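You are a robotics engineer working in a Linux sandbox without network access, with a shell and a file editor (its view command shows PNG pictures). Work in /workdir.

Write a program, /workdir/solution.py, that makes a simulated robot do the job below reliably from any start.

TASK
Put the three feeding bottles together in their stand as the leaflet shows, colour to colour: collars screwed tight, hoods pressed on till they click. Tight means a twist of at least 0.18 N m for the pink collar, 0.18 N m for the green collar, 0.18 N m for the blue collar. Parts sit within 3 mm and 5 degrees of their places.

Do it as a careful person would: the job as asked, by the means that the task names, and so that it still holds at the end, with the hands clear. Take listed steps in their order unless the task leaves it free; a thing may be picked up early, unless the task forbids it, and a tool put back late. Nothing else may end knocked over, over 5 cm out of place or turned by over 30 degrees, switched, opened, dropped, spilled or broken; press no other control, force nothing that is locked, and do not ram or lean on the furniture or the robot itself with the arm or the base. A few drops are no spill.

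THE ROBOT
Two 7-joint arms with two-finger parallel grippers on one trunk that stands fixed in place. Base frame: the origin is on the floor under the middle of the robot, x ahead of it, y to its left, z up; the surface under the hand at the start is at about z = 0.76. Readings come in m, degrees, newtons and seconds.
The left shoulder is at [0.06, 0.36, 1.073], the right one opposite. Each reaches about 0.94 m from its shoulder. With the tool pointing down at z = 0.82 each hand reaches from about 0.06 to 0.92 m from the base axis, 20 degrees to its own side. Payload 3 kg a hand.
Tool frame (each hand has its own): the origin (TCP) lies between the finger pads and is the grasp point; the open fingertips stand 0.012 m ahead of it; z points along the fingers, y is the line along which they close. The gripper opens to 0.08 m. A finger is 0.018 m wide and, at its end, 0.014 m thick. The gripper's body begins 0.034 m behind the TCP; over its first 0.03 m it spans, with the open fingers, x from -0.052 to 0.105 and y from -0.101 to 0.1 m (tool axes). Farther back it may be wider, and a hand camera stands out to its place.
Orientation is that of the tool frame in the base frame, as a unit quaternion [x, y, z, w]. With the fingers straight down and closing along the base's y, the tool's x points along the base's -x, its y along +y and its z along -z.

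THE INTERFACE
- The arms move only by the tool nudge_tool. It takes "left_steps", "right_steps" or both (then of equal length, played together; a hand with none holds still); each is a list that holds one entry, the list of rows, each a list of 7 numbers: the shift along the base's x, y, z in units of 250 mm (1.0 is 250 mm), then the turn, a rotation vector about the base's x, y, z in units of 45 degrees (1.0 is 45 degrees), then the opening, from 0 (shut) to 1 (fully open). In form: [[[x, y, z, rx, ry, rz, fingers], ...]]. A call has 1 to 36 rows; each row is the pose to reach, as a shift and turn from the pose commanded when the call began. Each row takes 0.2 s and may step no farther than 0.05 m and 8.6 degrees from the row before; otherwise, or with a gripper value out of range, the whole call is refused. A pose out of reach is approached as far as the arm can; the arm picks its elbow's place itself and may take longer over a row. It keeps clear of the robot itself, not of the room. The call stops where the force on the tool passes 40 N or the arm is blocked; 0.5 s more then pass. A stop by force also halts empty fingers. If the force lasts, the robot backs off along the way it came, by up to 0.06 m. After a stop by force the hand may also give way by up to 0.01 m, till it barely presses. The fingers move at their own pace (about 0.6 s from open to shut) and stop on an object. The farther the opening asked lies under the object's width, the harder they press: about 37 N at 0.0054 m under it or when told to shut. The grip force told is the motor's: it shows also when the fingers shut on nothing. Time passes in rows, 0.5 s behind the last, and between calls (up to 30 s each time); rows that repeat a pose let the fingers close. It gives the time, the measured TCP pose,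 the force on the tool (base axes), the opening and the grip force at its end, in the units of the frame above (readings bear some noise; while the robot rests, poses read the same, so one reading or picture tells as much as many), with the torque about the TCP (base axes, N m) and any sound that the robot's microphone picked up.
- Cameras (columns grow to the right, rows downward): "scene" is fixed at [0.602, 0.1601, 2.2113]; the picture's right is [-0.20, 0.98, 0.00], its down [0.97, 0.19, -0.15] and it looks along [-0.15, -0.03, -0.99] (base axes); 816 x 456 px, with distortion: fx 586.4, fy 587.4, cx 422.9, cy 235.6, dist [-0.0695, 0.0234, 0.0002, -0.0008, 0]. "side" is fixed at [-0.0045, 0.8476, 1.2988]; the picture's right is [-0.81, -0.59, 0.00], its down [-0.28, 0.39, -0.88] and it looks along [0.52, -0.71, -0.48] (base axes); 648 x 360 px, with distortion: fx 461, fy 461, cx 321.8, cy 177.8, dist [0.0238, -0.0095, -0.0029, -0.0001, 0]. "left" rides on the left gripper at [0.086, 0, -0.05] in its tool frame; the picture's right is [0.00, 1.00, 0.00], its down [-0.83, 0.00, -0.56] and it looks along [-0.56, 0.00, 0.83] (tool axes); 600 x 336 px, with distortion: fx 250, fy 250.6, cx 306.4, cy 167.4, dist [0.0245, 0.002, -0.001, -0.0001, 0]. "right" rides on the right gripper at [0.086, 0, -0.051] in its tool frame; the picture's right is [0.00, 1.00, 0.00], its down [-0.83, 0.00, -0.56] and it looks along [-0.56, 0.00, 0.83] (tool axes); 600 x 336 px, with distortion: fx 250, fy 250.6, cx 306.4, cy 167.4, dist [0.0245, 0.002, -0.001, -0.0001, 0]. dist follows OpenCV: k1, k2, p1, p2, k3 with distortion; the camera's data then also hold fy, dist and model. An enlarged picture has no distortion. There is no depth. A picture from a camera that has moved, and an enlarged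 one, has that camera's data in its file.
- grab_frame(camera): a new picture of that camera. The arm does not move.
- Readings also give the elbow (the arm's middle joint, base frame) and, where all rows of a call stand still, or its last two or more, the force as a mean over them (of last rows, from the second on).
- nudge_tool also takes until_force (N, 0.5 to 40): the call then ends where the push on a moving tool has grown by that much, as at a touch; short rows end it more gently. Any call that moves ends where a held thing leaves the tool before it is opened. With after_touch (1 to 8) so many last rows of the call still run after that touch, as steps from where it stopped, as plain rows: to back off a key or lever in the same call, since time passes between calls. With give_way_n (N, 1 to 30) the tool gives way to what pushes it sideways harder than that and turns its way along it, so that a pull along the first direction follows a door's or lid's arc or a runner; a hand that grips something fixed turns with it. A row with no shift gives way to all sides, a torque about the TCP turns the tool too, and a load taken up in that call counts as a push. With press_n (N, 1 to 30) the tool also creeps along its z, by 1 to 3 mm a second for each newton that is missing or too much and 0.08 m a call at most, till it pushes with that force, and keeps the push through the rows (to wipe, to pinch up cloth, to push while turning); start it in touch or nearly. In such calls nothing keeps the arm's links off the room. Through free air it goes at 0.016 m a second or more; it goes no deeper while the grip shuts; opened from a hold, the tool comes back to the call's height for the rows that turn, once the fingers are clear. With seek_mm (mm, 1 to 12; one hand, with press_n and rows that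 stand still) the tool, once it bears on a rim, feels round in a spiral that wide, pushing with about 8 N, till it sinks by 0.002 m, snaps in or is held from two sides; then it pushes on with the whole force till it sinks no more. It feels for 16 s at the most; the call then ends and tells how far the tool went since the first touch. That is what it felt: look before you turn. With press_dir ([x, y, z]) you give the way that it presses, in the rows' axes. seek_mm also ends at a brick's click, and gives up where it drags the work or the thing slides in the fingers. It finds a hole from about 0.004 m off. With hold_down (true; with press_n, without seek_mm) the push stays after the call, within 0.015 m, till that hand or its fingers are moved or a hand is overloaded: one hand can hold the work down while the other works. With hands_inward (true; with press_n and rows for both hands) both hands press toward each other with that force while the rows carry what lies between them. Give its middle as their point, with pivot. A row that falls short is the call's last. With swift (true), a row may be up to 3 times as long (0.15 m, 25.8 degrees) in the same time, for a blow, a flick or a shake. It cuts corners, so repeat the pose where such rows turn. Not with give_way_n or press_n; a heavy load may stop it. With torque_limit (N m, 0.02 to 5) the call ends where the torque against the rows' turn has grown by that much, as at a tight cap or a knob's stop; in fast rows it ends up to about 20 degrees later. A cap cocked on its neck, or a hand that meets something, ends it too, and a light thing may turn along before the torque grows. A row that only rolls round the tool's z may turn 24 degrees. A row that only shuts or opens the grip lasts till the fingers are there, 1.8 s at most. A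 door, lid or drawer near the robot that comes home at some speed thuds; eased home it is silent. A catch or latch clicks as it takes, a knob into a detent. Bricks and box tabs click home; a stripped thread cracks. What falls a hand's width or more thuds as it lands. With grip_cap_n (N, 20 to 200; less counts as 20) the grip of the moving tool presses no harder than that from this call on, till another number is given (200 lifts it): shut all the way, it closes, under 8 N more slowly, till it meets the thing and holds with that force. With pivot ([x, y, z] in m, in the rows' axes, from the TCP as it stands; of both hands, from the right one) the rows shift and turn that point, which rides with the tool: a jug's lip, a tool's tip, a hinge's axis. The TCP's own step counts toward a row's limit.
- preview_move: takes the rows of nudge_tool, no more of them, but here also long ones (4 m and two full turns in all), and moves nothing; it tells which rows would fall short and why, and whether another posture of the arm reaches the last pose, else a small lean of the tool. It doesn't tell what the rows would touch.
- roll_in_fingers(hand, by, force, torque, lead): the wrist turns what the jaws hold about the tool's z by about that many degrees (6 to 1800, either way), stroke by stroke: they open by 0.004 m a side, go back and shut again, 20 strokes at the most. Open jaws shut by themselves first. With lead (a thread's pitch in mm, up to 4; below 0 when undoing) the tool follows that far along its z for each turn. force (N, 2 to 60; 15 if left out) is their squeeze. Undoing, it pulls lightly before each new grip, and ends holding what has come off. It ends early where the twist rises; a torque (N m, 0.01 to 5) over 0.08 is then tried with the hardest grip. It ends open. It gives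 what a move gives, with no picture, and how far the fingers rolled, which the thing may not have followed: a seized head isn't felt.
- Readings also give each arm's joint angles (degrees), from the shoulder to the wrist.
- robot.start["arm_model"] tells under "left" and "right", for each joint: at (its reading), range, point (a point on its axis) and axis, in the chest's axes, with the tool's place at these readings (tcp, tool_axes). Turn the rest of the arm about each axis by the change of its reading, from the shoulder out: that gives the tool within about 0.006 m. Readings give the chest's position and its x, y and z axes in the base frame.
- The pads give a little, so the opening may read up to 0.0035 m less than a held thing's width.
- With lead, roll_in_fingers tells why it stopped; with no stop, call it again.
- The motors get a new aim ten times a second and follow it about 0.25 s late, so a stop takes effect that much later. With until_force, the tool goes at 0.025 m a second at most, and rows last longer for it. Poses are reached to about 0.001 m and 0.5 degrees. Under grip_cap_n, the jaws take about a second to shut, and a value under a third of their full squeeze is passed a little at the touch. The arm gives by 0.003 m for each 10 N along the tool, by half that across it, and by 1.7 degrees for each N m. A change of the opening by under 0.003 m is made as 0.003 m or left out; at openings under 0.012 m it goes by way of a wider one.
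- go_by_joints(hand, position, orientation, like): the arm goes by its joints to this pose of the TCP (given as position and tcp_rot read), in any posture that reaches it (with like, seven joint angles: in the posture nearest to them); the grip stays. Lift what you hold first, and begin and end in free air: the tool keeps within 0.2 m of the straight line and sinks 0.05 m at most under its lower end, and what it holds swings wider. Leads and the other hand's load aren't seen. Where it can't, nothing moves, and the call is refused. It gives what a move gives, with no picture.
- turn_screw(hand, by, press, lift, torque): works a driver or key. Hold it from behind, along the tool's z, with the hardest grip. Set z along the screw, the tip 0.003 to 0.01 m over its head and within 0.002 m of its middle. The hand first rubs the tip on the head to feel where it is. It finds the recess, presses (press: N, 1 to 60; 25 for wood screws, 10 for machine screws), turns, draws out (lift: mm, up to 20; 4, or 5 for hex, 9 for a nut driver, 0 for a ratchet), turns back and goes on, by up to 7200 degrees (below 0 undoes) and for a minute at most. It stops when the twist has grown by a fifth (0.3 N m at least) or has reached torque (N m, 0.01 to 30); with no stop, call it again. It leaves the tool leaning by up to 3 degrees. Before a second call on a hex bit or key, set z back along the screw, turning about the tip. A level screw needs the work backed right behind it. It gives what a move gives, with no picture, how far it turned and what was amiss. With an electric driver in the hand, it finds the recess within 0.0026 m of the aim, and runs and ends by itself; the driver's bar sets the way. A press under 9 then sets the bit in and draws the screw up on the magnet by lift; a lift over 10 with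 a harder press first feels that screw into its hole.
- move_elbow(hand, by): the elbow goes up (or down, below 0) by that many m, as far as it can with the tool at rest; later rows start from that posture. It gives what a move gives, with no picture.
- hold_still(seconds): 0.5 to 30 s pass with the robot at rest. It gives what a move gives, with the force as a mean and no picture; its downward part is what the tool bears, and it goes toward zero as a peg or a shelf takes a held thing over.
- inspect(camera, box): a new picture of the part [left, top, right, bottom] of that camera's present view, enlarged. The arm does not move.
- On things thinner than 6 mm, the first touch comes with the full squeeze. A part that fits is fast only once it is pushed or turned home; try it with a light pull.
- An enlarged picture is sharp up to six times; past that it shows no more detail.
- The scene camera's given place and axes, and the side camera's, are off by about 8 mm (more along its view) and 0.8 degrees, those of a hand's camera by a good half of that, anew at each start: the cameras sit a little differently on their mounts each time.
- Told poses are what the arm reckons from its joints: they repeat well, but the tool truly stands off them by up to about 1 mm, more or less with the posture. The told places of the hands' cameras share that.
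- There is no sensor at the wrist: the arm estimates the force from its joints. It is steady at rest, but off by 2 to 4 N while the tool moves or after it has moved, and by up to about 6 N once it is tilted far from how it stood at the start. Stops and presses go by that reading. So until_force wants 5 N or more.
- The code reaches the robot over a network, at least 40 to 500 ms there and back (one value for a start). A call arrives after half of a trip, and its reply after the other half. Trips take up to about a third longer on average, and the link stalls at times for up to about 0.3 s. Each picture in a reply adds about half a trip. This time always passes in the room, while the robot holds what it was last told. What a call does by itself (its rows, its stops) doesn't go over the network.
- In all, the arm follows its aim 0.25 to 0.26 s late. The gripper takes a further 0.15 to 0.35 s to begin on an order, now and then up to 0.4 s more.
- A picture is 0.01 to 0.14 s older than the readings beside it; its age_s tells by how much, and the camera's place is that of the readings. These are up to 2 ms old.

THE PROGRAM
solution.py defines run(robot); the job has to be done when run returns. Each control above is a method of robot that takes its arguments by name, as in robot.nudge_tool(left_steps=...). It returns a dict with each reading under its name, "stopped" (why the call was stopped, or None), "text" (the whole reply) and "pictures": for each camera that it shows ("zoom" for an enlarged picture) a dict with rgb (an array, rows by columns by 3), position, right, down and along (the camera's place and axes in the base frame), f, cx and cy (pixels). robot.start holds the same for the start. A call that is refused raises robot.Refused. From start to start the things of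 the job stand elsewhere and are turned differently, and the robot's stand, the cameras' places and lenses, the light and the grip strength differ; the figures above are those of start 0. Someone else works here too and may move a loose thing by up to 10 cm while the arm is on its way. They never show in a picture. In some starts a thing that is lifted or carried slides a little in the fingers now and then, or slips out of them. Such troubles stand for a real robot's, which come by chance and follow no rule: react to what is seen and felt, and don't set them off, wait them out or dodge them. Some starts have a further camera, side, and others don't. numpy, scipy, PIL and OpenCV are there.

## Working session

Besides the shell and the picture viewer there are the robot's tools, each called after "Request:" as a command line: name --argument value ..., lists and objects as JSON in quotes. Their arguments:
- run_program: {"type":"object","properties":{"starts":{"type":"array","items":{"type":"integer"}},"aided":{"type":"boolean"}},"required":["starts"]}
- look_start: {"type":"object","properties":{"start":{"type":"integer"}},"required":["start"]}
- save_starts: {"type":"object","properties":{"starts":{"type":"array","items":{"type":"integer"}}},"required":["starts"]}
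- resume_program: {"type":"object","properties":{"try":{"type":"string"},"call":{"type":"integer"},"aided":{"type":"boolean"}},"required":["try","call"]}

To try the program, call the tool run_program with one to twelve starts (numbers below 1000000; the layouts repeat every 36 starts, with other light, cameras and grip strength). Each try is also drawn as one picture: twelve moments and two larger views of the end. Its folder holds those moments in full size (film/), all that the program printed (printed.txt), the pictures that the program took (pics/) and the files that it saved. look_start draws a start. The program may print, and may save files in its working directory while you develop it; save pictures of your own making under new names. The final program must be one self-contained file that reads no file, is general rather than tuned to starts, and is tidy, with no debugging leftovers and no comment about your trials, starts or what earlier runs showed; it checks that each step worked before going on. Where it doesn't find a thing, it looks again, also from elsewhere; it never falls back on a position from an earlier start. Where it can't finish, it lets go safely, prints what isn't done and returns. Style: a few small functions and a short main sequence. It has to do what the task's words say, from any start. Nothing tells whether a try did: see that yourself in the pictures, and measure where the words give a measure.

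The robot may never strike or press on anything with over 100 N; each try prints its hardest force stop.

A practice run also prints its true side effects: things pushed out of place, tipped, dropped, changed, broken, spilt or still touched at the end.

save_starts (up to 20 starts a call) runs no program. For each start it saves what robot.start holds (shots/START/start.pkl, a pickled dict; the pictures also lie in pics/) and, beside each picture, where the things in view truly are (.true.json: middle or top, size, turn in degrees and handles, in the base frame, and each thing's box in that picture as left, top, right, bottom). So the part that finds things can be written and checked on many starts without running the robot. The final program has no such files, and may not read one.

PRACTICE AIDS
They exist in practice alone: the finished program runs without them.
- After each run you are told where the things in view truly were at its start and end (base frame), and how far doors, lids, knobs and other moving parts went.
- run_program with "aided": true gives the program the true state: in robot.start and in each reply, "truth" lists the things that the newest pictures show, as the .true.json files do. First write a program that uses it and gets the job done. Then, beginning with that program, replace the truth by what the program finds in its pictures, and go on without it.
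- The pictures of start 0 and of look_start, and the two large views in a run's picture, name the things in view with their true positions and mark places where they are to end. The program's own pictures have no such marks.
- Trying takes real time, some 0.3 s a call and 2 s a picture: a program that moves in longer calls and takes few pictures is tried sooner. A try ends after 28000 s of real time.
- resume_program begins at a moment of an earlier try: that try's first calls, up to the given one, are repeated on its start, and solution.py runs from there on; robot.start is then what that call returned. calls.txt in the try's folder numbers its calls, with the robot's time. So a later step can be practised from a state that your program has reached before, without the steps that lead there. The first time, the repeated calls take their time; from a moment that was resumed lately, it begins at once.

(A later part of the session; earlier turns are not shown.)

View /workdir/v/a.png

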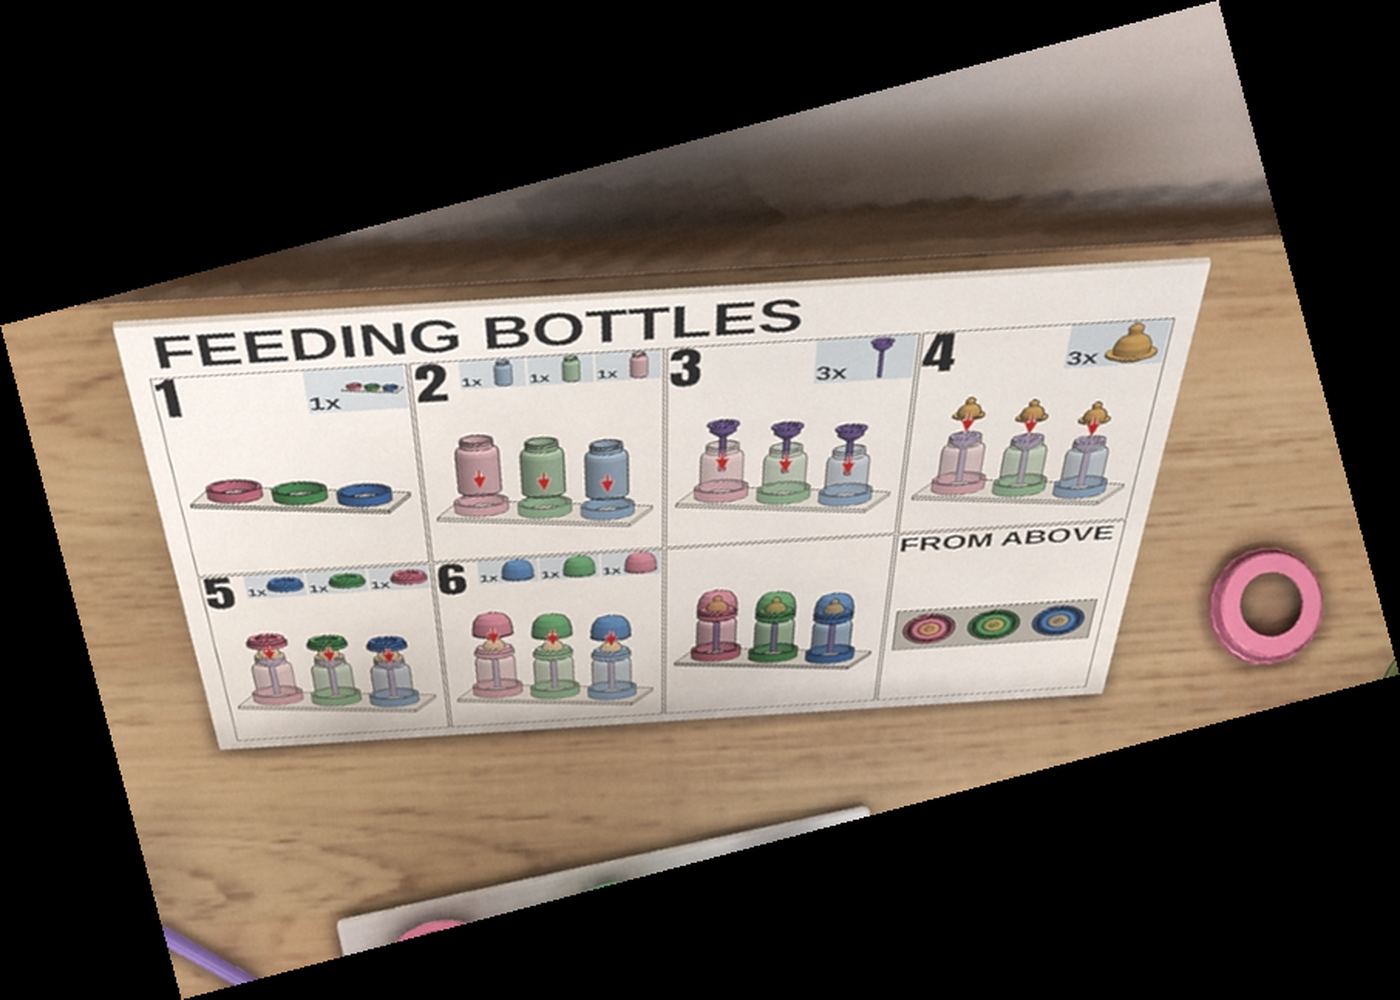

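View /workdir/runs/004_start0/pics/004_zoom.png

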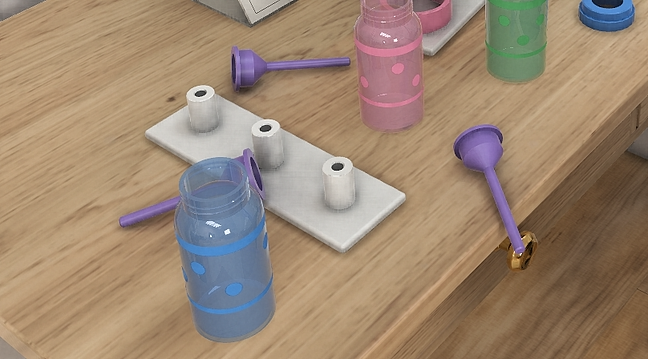

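View /workdir/runs/004_start0/pics/005_zoom.png

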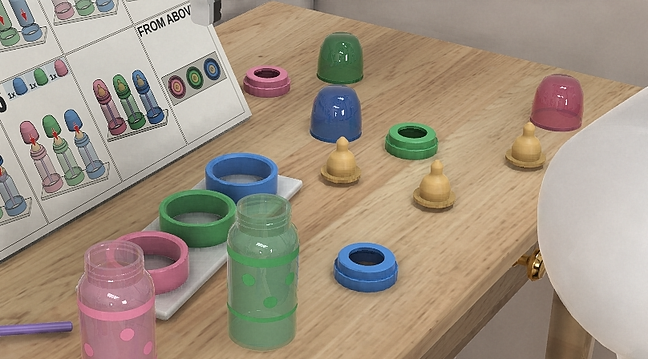

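View /workdir/runs/004_start0/pics/006_zoom.png

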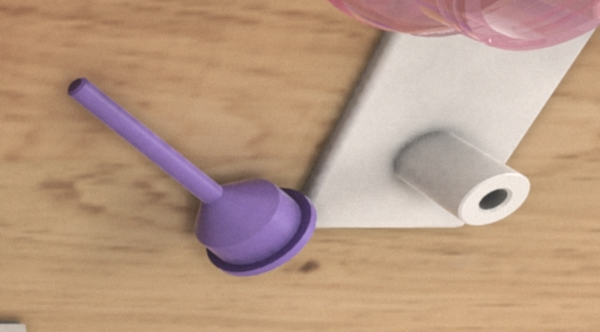

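View /workdir/runs/004_start0/pics/007_zoom.png

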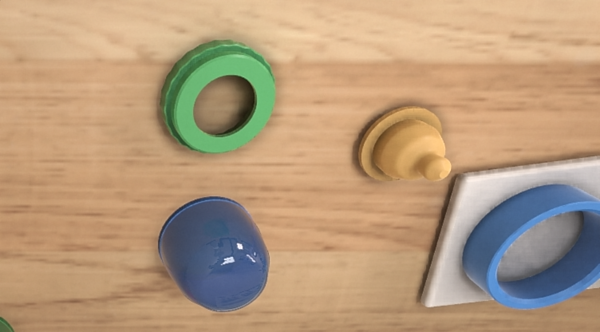

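```bash
cd /workdir; cat > truth.py <<'EOF'
import json,glob,pickle,numpy as np
def things(s):
    out=[]
    for f in sorted(glob.glob(f'shots/{s}/pics/*.true.json')):
        for t in json.load(open(f))['things']:
            if not any(o['name']==t['name'] and o['centre']==t['centre'] for o in out): out.append(t)
    return out
def start(s): return pickle.load(open(f'shots/{s}/start.pkl','rb'))
EOF
python3 - <<'EOF'
from truth import *
for s in range(36):
    T=things(s); d=start(s)
    print(s,len(T),list(d['pictures']),d['pictures']['scene']['position'],d['pictures']['scene']['rgb'].shape,d['pictures']['scene']['f'],d['pictures']['left']['rgb'].shape,d['pictures']['left']['f'],d['left_position'],d['right_position'],d['chest position'])
    for t in sorted(T,key=lambda t:t['name']):
        if 'vent' in t['name'] or 'stand' in t['name'] or t['tilt']>0: print('    ',t['name'],t['centre'],t['size'],t['yaw'],t['tilt'])
names={}
for s in range(36):
    for t in things(s): names.setdefault(t['name'],[]).append(t['centre']+t['size'])
for n,v in names.items():
    v=np.array(v); print(n,len(v),v.min(0),v.max(0))
EOF
```

```text
0 16 ['scene', 'right', 'left', 'side'] [0.602  0.1601 2.2113] (456, 816, 3) 586.4 (336, 600, 3) 250.0 [0.5037, 0.1375, 1.005] [0.4922, -0.2542, 1.0133] [0.0002, 0.0001, 1.0729]
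     bottle stand [0.559, 0.127, 0.776] [0.26, 0.088, 0.032] -82.0 0
     vent tube [0.515, 0.51, 0.775] [0.04, 0.038, 0.102] -39.0 77
     vent tube [0.34, 0.366, 0.768] [0.04, 0.038, 0.102] -126.0 78
     vent tube [0.581, 0.341, 0.771] [0.04, 0.038, 0.102] 146.0 81
1 16 ['scene', 'right', 'left', 'side'] [ 0.0826 -0.0425  1.839 ] (456, 816, 3) 586.4 (336, 600, 3) 250.0 [0.6042, 0.2682, 1.0942] [0.6083, -0.2469, 1.0158] [-0.0001, -0.0, 1.073]
     bottle stand [0.564, 0.182, 0.776] [0.26, 0.088, 0.032] -103.0 0
     vent tube [0.396, 0.527, 0.771] [0.04, 0.038, 0.102] 127.0 81
     vent tube [0.513, 0.572, 0.775] [0.04, 0.038, 0.102] 31.0 77
     vent tube [0.405, 0.255, 0.771] [0.04, 0.038, 0.102] 70.0 81
2 16 ['scene', 'right', 'left', 'side'] [0.3129 0.1074 1.9033] (456, 816, 3) 586.4 (336, 600, 3) 250.0 [0.6335, 0.2152, 1.0338] [0.5621, -0.3305, 1.0909] [-0.0001, -0.0002, 1.073]
     bottle stand [0.566, 0.144, 0.776] [0.26, 0.088, 0.032] -86.0 0
     vent tube [0.541, 0.593, 0.771] [0.04, 0.038, 0.102] 100.0 81
     vent tube [0.663, 0.167, 0.771] [0.04, 0.038, 0.102] 1.0 81
     vent tube [0.714, 0.473, 0.771] [0.04, 0.038, 0.102] 154.0 81
3 16 ['scene', 'right', 'left', 'side'] [ 8.239e-01 -1.200e-03  2.256e+00] (456, 816, 3) 586.4 (336, 600, 3) 250.0 [0.4976, 0.1492, 1.0798] [0.5727, -0.2978, 1.0569] [0.0, 0.0, 1.073]
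     bottle stand [0.464, 0.157, 0.776] [0.26, 0.088, 0.032] -99.0 0
     vent tube [0.691, 0.586, 0.779] [0.04, 0.038, 0.102] -77.0 81
     vent tube [0.496, 0.491, 0.775] [0.04, 0.038, 0.102] 147.0 77
     vent tube [0.675, 0.305, 0.771] [0.04, 0.038, 0.102] -11.0 81
4 16 ['scene', 'right', 'left', 'side'] [-0.021   0.0428  2.1911] (456, 816, 3) 586.4 (336, 600, 3) 250.0 [0.6452, 0.2646, 1.0724] [0.5785, -0.3002, 1.0141] [0.0, 0.0, 1.073]
     bottle stand [0.475, 0.125, 0.776] [0.26, 0.088, 0.032] 83.0 0
     vent tube [0.751, 0.41, 0.771] [0.04, 0.038, 0.102] -100.0 81
     vent tube [0.614, 0.2, 0.771] [0.04, 0.038, 0.102] -96.0 81
     vent tube [0.615, 0.352, 0.771] [0.04, 0.038, 0.102] -3.0 81
5 16 ['scene', 'right', 'left', 'side'] [ 0.0589 -0.0442  1.8537] (456, 816, 3) 586.4 (336, 600, 3) 250.0 [0.613, 0.3112, 1.0402] [0.5985, -0.2851, 1.0012] [-0.0001, 0.0, 1.073]
     bottle stand [0.485, 0.15, 0.776] [0.26, 0.088, 0.032] -90.0 0
     vent tube [0.334, 0.472, 0.771] [0.04, 0.038, 0.102] -163.0 81
     vent tube [0.345, 0.342, 0.771] [0.04, 0.038, 0.102] -10.0 81
     vent tube [0.626, 0.501, 0.771] [0.04, 0.038, 0.102] 73.0 81
6 16 ['scene', 'right', 'left', 'side'] [ 0.7236 -0.0446  2.2445] (456, 816, 3) 586.4 (336, 600, 3) 250.0 [0.6577, 0.2213, 1.0368] [0.5763, -0.3004, 1.0474] [-0.0001, 0.0001, 1.073]
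     bottle stand [0.573, 0.19, 0.776] [0.26, 0.088, 0.032] -111.0 0
     vent tube [0.634, 0.561, 0.775] [0.04, 0.038, 0.102] -24.0 77
     vent tube [0.422, 0.428, 0.771] [0.04, 0.038, 0.102] 180.0 81
     vent tube [0.534, 0.476, 0.776] [0.04, 0.038, 0.102] -176.0 78
7 16 ['scene', 'right', 'left', 'side'] [0.18   0.4302 2.2444] (456, 816, 3) 586.4 (336, 600, 3) 250.0 [0.5037, 0.1378, 1.0009] [0.573, -0.3566, 1.0418] [0.0001, -0.0, 1.0729]
     bottle stand [0.523, 0.199, 0.776] [0.26, 0.088, 0.032] -90.0 0
     vent tube [0.485, 0.378, 0.771] [0.04, 0.038, 0.102] -83.0 81
     vent tube [0.55, 0.617, 0.771] [0.04, 0.038, 0.102] -103.0 81
     vent tube [0.699, 0.473, 0.771] [0.04, 0.038, 0.102] -157.0 81
8 16 ['scene', 'right', 'left', 'side'] [0.6866 0.1614 1.9469] (456, 816, 3) 386.5 (336, 600, 3) 250.0 [0.5051, 0.0976, 1.0534] [0.5131, -0.365, 1.0881] [-0.0, 0.0002, 1.073]
     bottle stand [0.656, 0.104, 0.776] [0.26, 0.088, 0.032] -94.0 0
     vent tube [0.507, 0.168, 0.771] [0.04, 0.038, 0.102] 108.0 81
     vent tube [0.834, 0.486, 0.771] [0.04, 0.038, 0.102] -50.0 81
     vent tube [0.587, 0.539, 0.771] [0.04, 0.038, 0.102] 54.0 81
9 16 ['scene', 'right', 'left', 'side'] [ 0.1144 -0.061   1.792 ] (456, 816, 3) 586.4 (336, 600, 3) 250.0 [0.5581, 0.236, 1.046] [0.6198, -0.2486, 1.0646] [0.0, 0.0001, 1.073]
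     bottle stand [0.512, 0.167, 0.776] [0.26, 0.088, 0.032] 94.0 0
     vent tube [0.371, 0.469, 0.775] [0.04, 0.038, 0.102] -84.0 86
     vent tube [0.473, 0.384, 0.771] [0.04, 0.038, 0.102] -29.0 81
     vent tube [0.51, 0.424, 0.771] [0.04, 0.038, 0.102] -128.0 81
10 16 ['scene', 'right', 'left', 'side'] [0.4956 0.1362 1.9302] (456, 816, 3) 368.2 (336, 600, 3) 250.0 [0.483, 0.0508, 1.0209] [0.5369, -0.3256, 1.0611] [-0.0001, 0.0002, 1.0729]
     bottle stand [0.512, 0.05, 0.776] [0.26, 0.088, 0.032] -172.0 0
     vent tube [0.569, 0.504, 0.771] [0.04, 0.038, 0.102] 116.0 81
     vent tube [0.721, 0.333, 0.771] [0.04, 0.038, 0.102] 124.0 81
     vent tube [0.38, 0.502, 0.771] [0.04, 0.038, 0.102] 85.0 81
11 16 ['scene', 'right', 'left', 'side'] [-0.0822  0.0137  1.4927] (456, 816, 3) 408.8 (336, 600, 3) 250.0 [0.6188, 0.2331, 1.0343] [0.6104, -0.2328, 1.0779] [0.0, -0.0, 1.073]
     bottle stand [0.438, 0.159, 0.776] [0.26, 0.088, 0.032] 92.0 0
     vent tube [0.603, 0.61, 0.771] [0.04, 0.038, 0.102] -82.0 81
     vent tube [0.315, 0.334, 0.771] [0.04, 0.038, 0.102] -166.0 81
     vent tube [0.4, 0.611, 0.771] [0.04, 0.038, 0.102] -178.0 81
12 16 ['scene', 'right', 'left', 'side'] [0.0976 0.1141 2.2049] (456, 816, 3) 586.4 (336, 600, 3) 250.0 [0.6305, 0.1404, 1.0311] [0.554, -0.3923, 1.1008] [0.0001, -0.0001, 1.0731]
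     bottle stand [0.555, 0.11, 0.776] [0.26, 0.088, 0.032] -17.0 0
     vent tube [0.451, 0.259, 0.771] [0.04, 0.038, 0.102] -95.0 81
     vent tube [0.758, 0.415, 0.771] [0.04, 0.038, 0.102] 129.0 81
     vent tube [0.654, 0.279, 0.771] [0.04, 0.038, 0.102] 63.0 81
13 16 ['scene', 'right', 'left', 'side'] [-0.0865  0.0067  1.4947] (456, 816, 3) 381.5 (336, 600, 3) 250.0 [0.5311, 0.1, 1.0417] [0.4895, -0.3128, 1.0258] [-0.0002, 0.0001, 1.0729]
     bottle stand [0.474, 0.091, 0.776] [0.26, 0.088, 0.032] -93.0 0
     vent tube [0.263, 0.122, 0.771] [0.04, 0.038, 0.102] 5.0 81
     vent tube [0.404, 0.548, 0.771] [0.04, 0.038, 0.102] -178.0 81
     vent tube [0.506, 0.511, 0.771] [0.04, 0.038, 0.102] -105.0 81
14 16 ['scene', 'right', 'left', 'side'] [0.4482 0.0919 2.2716] (456, 816, 3) 586.4 (336, 600, 3) 250.0 [0.5305, 0.1527, 1.0372] [0.6038, -0.3351, 1.0416] [0.0, -0.0, 1.0732]
     bottle stand [0.48, 0.097, 0.776] [0.26, 0.088, 0.032] -89.0 0
     vent tube [0.277, 0.553, 0.771] [0.04, 0.038, 0.102] 173.0 81
     vent tube [0.61, 0.466, 0.771] [0.04, 0.038, 0.102] 17.0 81
     vent tube [0.362, 0.225, 0.771] [0.04, 0.038, 0.102] -3.0 81
15 16 ['scene', 'right', 'left', 'side'] [-0.0207 -0.147   1.8987] (456, 816, 3) 586.4 (336, 600, 3) 250.0 [0.5545, 0.0028, 1.1079] [0.4839, -0.4656, 1.1001] [-0.0002, 0.0001, 1.0732]
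     bottle stand [0.396, 0.077, 0.776] [0.26, 0.088, 0.032] 25.0 0
     vent tube [0.286, 0.447, 0.775] [0.04, 0.038, 0.102] -134.0 86
     vent tube [0.596, 0.496, 0.771] [0.04, 0.038, 0.102] -69.0 81
     vent tube [0.443, 0.449, 0.778] [0.04, 0.038, 0.102] 36.0 80
16 16 ['scene', 'right', 'left', 'side'] [ 0.45   -0.1402  1.8689] (456, 816, 3) 352.6 (336, 600, 3) 250.0 [0.5891, 0.1284, 1.0292] [0.4537, -0.2934, 1.0518] [0.0001, -0.0001, 1.0731]
     bottle stand [0.457, 0.142, 0.776] [0.26, 0.088, 0.032] -93.0 0
     vent tube [0.31, 0.205, 0.771] [0.04, 0.038, 0.102] 106.0 81
     vent tube [0.558, 0.592, 0.771] [0.04, 0.038, 0.102] -119.0 81
     vent tube [0.397, 0.608, 0.771] [0.04, 0.038, 0.102] -63.0 81
17 16 ['scene', 'right', 'left', 'side'] [0.8152 0.2927 2.1845] (456, 816, 3) 515.6 (336, 600, 3) 250.0 [0.5219, 0.0926, 1.1102] [0.5506, -0.3822, 1.0141] [-0.0, 0.0001, 1.0729]
     bottle stand [0.623, 0.088, 0.776] [0.26, 0.088, 0.032] -75.0 0
     vent tube [0.583, 0.303, 0.771] [0.04, 0.038, 0.102] -23.0 81
     vent tube [0.638, 0.294, 0.771] [0.04, 0.038, 0.102] 48.0 81
     vent tube [0.381, 0.42, 0.766] [0.04, 0.038, 0.102] 92.0 74
18 16 ['scene', 'right', 'left', 'side'] [0.4153 0.2376 2.2976] (456, 816, 3) 475.4 (336, 600, 3) 250.0 [0.6265, 0.1187, 1.1041] [0.4753, -0.3337, 1.0936] [0.0001, -0.0, 1.0729]
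     bottle stand [0.508, 0.139, 0.776] [0.26, 0.088, 0.032] 96.0 0
     vent tube [0.518, 0.466, 0.775] [0.04, 0.038, 0.102] -2.0 86
     vent tube [0.712, 0.423, 0.771] [0.04, 0.038, 0.102] 118.0 81
     vent tube [0.641, 0.564, 0.771] [0.04, 0.038, 0.102] -177.0 81
19 16 ['scene', 'right', 'left', 'side'] [0.6426 0.2093 1.9156] (456, 816, 3) 360.3 (336, 600, 3) 250.0 [0.522, 0.2382, 1.0941] [0.5345, -0.241, 1.0938] [0.0, 0.0001, 1.0729]
     bottle stand [0.429, 0.119, 0.776] [0.26, 0.088, 0.032] 60.0 0
     vent tube [0.499, 0.574, 0.771] [0.04, 0.038, 0.102] -97.0 81
     vent tube [0.473, 0.294, 0.771] [0.04, 0.038, 0.102] 106.0 81
     vent tube [0.702, 0.491, 0.771] [0.04, 0.038, 0.102] -177.0 81
20 16 ['scene', 'right', 'left', 'side'] [0.7486 0.238  1.9408] (456, 816, 3) 441.7 (336, 600, 3) 250.0 [0.567, 0.297, 1.0357] [0.5041, -0.23, 1.0119] [0.0002, 0.0001, 1.0731]
     bottle stand [0.58, 0.164, 0.776] [0.26, 0.088, 0.032] -86.0 0
     vent tube [0.439, 0.476, 0.771] [0.04, 0.038, 0.102] 34.0 81
     vent tube [0.467, 0.619, 0.771] [0.04, 0.038, 0.102] 41.0 81
     vent tube [0.594, 0.501, 0.775] [0.04, 0.038, 0.102] 163.0 86
21 16 ['scene', 'right', 'left', 'side'] [0.2171 0.2647 2.2765] (456, 816, 3) 586.4 (336, 600, 3) 250.0 [0.5737, 0.2488, 1.0288] [0.5366, -0.2452, 1.0864] [-0.0001, 0.0, 1.0731]
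     bottle stand [0.533, 0.062, 0.776] [0.26, 0.088, 0.032] -87.0 0
     vent tube [0.349, 0.186, 0.771] [0.04, 0.038, 0.102] 24.0 81
     vent tube [0.636, 0.553, 0.775] [0.04, 0.038, 0.102] 81.0 77
     vent tube [0.432, 0.377, 0.771] [0.04, 0.038, 0.102] 176.0 81
22 16 ['scene', 'right', 'left', 'side'] [ 0.7154 -0.1284  1.8628] (456, 816, 3) 408.4 (336, 600, 3) 250.0 [0.5781, 0.146, 1.007] [0.54, -0.3243, 1.0845] [0.0001, 0.0002, 1.073]
     bottle stand [0.583, 0.153, 0.776] [0.26, 0.088, 0.032] -107.0 0
     vent tube [0.663, 0.568, 0.771] [0.04, 0.038, 0.102] -121.0 81
     vent tube [0.445, 0.592, 0.771] [0.04, 0.038, 0.102] -152.0 81
     vent tube [0.435, 0.276, 0.771] [0.04, 0.038, 0.102] -168.0 81
23 16 ['scene', 'right', 'left', 'side'] [ 0.1551 -0.0193  1.8834] (456, 816, 3) 542.0 (336, 600, 3) 250.0 [0.4722, 0.2589, 1.0076] [0.5718, -0.1017, 1.0782] [-0.0, -0.0, 1.0731]
     bottle stand [0.431, 0.119, 0.776] [0.26, 0.088, 0.032] -91.0 0
     vent tube [0.402, 0.334, 0.771] [0.04, 0.038, 0.102] 83.0 81
     vent tube [0.302, 0.226, 0.771] [0.04, 0.038, 0.102] -175.0 81
     vent tube [0.482, 0.564, 0.771] [0.04, 0.038, 0.102] 90.0 81
24 16 ['scene', 'right', 'left', 'side'] [ 0.1448 -0.1442  2.2631] (456, 816, 3) 586.4 (336, 600, 3) 250.0 [0.4434, 0.324, 1.0817] [0.5619, -0.1288, 1.0839] [0.0002, -0.0001, 1.0729]
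     bottle stand [0.434, 0.136, 0.776] [0.26, 0.088, 0.032] -91.0 0
     vent tube [0.578, 0.592, 0.771] [0.04, 0.038, 0.102] -127.0 81
     vent tube [0.316, 0.278, 0.771] [0.04, 0.038, 0.102] -95.0 81
     vent tube [0.334, 0.547, 0.775] [0.04, 0.038, 0.102] 54.0 77
25 16 ['scene', 'right', 'left', 'side'] [-0.089   0.0168  1.4936] (456, 816, 3) 316.8 (336, 600, 3) 250.0 [0.6829, 0.1463, 1.0158] [0.4955, -0.3123, 1.0308] [-0.0001, 0.0, 1.073]
     bottle stand [0.466, 0.083, 0.776] [0.26, 0.088, 0.032] -102.0 0
     vent tube [0.37, 0.449, 0.779] [0.04, 0.038, 0.102] -82.0 81
     vent tube [0.434, 0.557, 0.771] [0.04, 0.038, 0.102] 96.0 81
     vent tube [0.598, 0.439, 0.771] [0.04, 0.038, 0.102] 62.0 81
26 16 ['scene', 'right', 'left', 'side'] [0.7383 0.0173 2.2297] (456, 816, 3) 586.4 (336, 600, 3) 250.0 [0.5543, 0.1772, 1.0252] [0.4927, -0.2285, 1.0207] [0.0002, -0.0001, 1.0731]
     bottle stand [0.637, 0.171, 0.776] [0.26, 0.088, 0.032] -99.0 0
     vent tube [0.784, 0.418, 0.771] [0.04, 0.038, 0.102] -75.0 81
     vent tube [0.441, 0.253, 0.771] [0.04, 0.038, 0.102] 106.0 81
     vent tube [0.448, 0.349, 0.771] [0.04, 0.038, 0.102] -156.0 81
27 16 ['scene', 'right', 'left', 'side'] [0.38   0.0649 1.9168] (456, 816, 3) 485.2 (336, 600, 3) 250.0 [0.6313, 0.204, 1.0687] [0.6353, -0.2874, 1.0504] [-0.0001, 0.0, 1.073]
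     bottle stand [0.613, 0.174, 0.776] [0.26, 0.088, 0.032] -91.0 0
     vent tube [0.459, 0.39, 0.771] [0.04, 0.038, 0.102] 35.0 81
     vent tube [0.503, 0.24, 0.771] [0.04, 0.038, 0.102] 165.0 81
     vent tube [0.796, 0.503, 0.771] [0.04, 0.038, 0.102] -87.0 81
28 16 ['scene', 'right', 'left', 'side'] [0.4447 0.1669 1.9148] (456, 816, 3) 465.1 (336, 600, 3) 250.0 [0.5778, 0.1894, 1.0875] [0.5719, -0.2343, 1.0779] [0.0, 0.0, 1.0733]
     bottle stand [0.577, 0.119, 0.776] [0.26, 0.088, 0.032] 88.0 0
     vent tube [0.652, 0.416, 0.771] [0.04, 0.038, 0.102] 89.0 81
     vent tube [0.47, 0.527, 0.771] [0.04, 0.038, 0.102] -66.0 81
     vent tube [0.643, 0.592, 0.771] [0.04, 0.038, 0.102] -116.0 81
29 16 ['scene', 'right', 'left', 'side'] [0.7607 0.3032 1.8499] (456, 816, 3) 415.9 (336, 600, 3) 250.0 [0.4812, 0.0608, 1.0259] [0.5706, -0.3211, 1.0308] [0.0, -0.0001, 1.073]
     bottle stand [0.528, 0.112, 0.776] [0.26, 0.088, 0.032] -89.0 0
     vent tube [0.771, 0.414, 0.771] [0.04, 0.038, 0.102] 105.0 81
     vent tube [0.617, 0.231, 0.771] [0.04, 0.038, 0.102] 36.0 81
     vent tube [0.498, 0.334, 0.771] [0.04, 0.038, 0.102] 63.0 81
30 16 ['scene', 'right', 'left', 'side'] [0.31   0.263  2.2709] (456, 816, 3) 586.4 (336, 600, 3) 250.0 [0.626, 0.1978, 1.0364] [0.4621, -0.2387, 1.0654] [0.0001, 0.0, 1.0729]
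     bottle stand [0.435, 0.1, 0.776] [0.26, 0.088, 0.032] -90.0 0
     vent tube [0.605, 0.365, 0.771] [0.04, 0.038, 0.102] -58.0 81
     vent tube [0.599, 0.483, 0.771] [0.04, 0.038, 0.102] 66.0 81
     vent tube [0.415, 0.549, 0.771] [0.04, 0.038, 0.102] -69.0 81
31 16 ['scene', 'right', 'left', 'side'] [0.6494 0.1773 2.2524] (456, 816, 3) 586.4 (336, 600, 3) 250.0 [0.6526, 0.216, 1.0223] [0.4827, -0.3233, 1.0064] [-0.0001, -0.0002, 1.0731]
     bottle stand [0.543, 0.088, 0.776] [0.26, 0.088, 0.032] -89.0 0
     vent tube [0.399, 0.335, 0.774] [0.04, 0.038, 0.102] -110.0 85
     vent tube [0.483, 0.288, 0.771] [0.04, 0.038, 0.102] -128.0 81
     vent tube [0.725, 0.358, 0.771] [0.04, 0.038, 0.102] 92.0 81
32 16 ['scene', 'right', 'left', 'side'] [-0.0091  0.0043  1.8522] (456, 816, 3) 564.9 (336, 600, 3) 250.0 [0.5229, 0.2314, 1.0841] [0.4711, -0.2571, 1.0289] [0.0001, 0.0001, 1.0732]
     bottle stand [0.482, 0.151, 0.776] [0.26, 0.088, 0.032] -88.0 0
     vent tube [0.322, 0.189, 0.771] [0.04, 0.038, 0.102] -109.0 81
     vent tube [0.41, 0.558, 0.775] [0.04, 0.038, 0.102] -151.0 86
     vent tube [0.447, 0.599, 0.775] [0.04, 0.038, 0.102] -13.0 77
33 16 ['scene', 'right', 'left', 'side'] [0.3201 0.0077 2.2573] (456, 816, 3) 586.4 (336, 600, 3) 250.0 [0.6433, 0.164, 1.0809] [0.5507, -0.3371, 1.002] [-0.0, 0.0, 1.0729]
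     bottle stand [0.523, 0.035, 0.776] [0.26, 0.088, 0.032] -93.0 0
     vent tube [0.618, 0.131, 0.771] [0.04, 0.038, 0.102] -6.0 81
     vent tube [0.403, 0.226, 0.771] [0.04, 0.038, 0.102] -96.0 81
     vent tube [0.445, 0.518, 0.771] [0.04, 0.038, 0.102] -56.0 81
34 16 ['scene', 'right', 'left', 'side'] [0.333  0.2735 2.2773] (456, 816, 3) 574.9 (336, 600, 3) 250.0 [0.4954, 0.2007, 1.0198] [0.6211, -0.2996, 1.0071] [0.0, 0.0, 1.073]
     bottle stand [0.485, 0.15, 0.776] [0.26, 0.088, 0.032] -90.0 0
     vent tube [0.506, 0.319, 0.771] [0.04, 0.038, 0.102] 94.0 81
     vent tube [0.453, 0.414, 0.771] [0.04, 0.038, 0.102] -65.0 81
     vent tube [0.512, 0.663, 0.771] [0.04, 0.038, 0.102] 11.0 80
35 16 ['scene', 'right', 'left', 'side'] [0.0726 0.0284 1.8987] (456, 816, 3) 586.4 (336, 600, 3) 250.0 [0.6259, 0.1286, 1.0979] [0.4852, -0.3392, 1.0537] [0.0, 0.0001, 1.0728]
     bottle stand [0.429, 0.077, 0.776] [0.26, 0.088, 0.032] -102.0 0
     vent tube [0.625, 0.423, 0.771] [0.04, 0.038, 0.102] -147.0 81
     vent tube [0.377, 0.387, 0.775] [0.04, 0.038, 0.102] -10.0 86
     vent tube [0.448, 0.412, 0.775] [0.04, 0.038, 0.102] -142.0 86
bottle stand 36 [0.396 0.035 0.776 0.26  0.088 0.032] [0.656 0.199 0.776 0.26  0.088 0.032]
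pink feeding bottle 36 [0.314 0.12  0.817 0.054 0.054 0.114] [0.822 0.621 0.817 0.054 0.054 0.114]
vent tube 108 [0.263 0.122 0.766 0.04  0.038 0.102] [0.834 0.663 0.779 0.04  0.038 0.102]
teat 108 [ 0.248 -0.399  0.782  0.04   0.04   0.044] [0.831 0.269 0.782 0.04  0.04  0.044]
green feeding bottle 36 [0.287 0.099 0.817 0.054 0.054 0.114] [0.825 0.628 0.817 0.054 0.054 0.114]
blue feeding bottle 36 [0.264 0.098 0.817 0.054 0.054 0.114] [0.625 0.597 0.817 0.054 0.054 0.114]
pink collar 36 [ 0.29  -0.41   0.769  0.054  0.054  0.019] [0.761 0.093 0.769 0.054 0.054 0.019]
pink hood 36 [ 0.29  -0.369  0.785  0.054  0.053  0.05 ] [0.808 0.027 0.785 0.054 0.053 0.05 ]
green collar 36 [ 0.269 -0.447  0.769  0.054  0.054  0.019] [0.738 0.14  0.769 0.054 0.054 0.019]
green hood 36 [ 0.282 -0.435  0.785  0.054  0.053  0.05 ] [ 0.76  -0.063  0.785  0.054  0.053  0.05 ]
blue collar 36 [ 0.3   -0.36   0.769  0.054  0.054  0.019] [0.758 0.119 0.769 0.054 0.054 0.019]
blue hood 36 [ 0.282 -0.419  0.785  0.054  0.053  0.05 ] [0.809 0.04  0.785 0.054 0.053 0.05 ]
```

```bash
cd /workdir; python3 - <<'EOF'
from truth import *
from PIL import Image, ImageDraw
for k in range(3):
    W=Image.new('RGB',(3*640,4*358))
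    for i in range(12):
        s=k*12+i
        im=Image.fromarray(start(s)['pictures']['scene']['rgb']).resize((640,358),Image.LANCZOS)
        ImageDraw.Draw(im).text((5,5),str(s),fill=(255,0,0))
        W.paste(im,((i%3)*640,(i//3)*358))
    W.save(f'v/scenes{k}.png')
EOF
```

```text
(no output)
```

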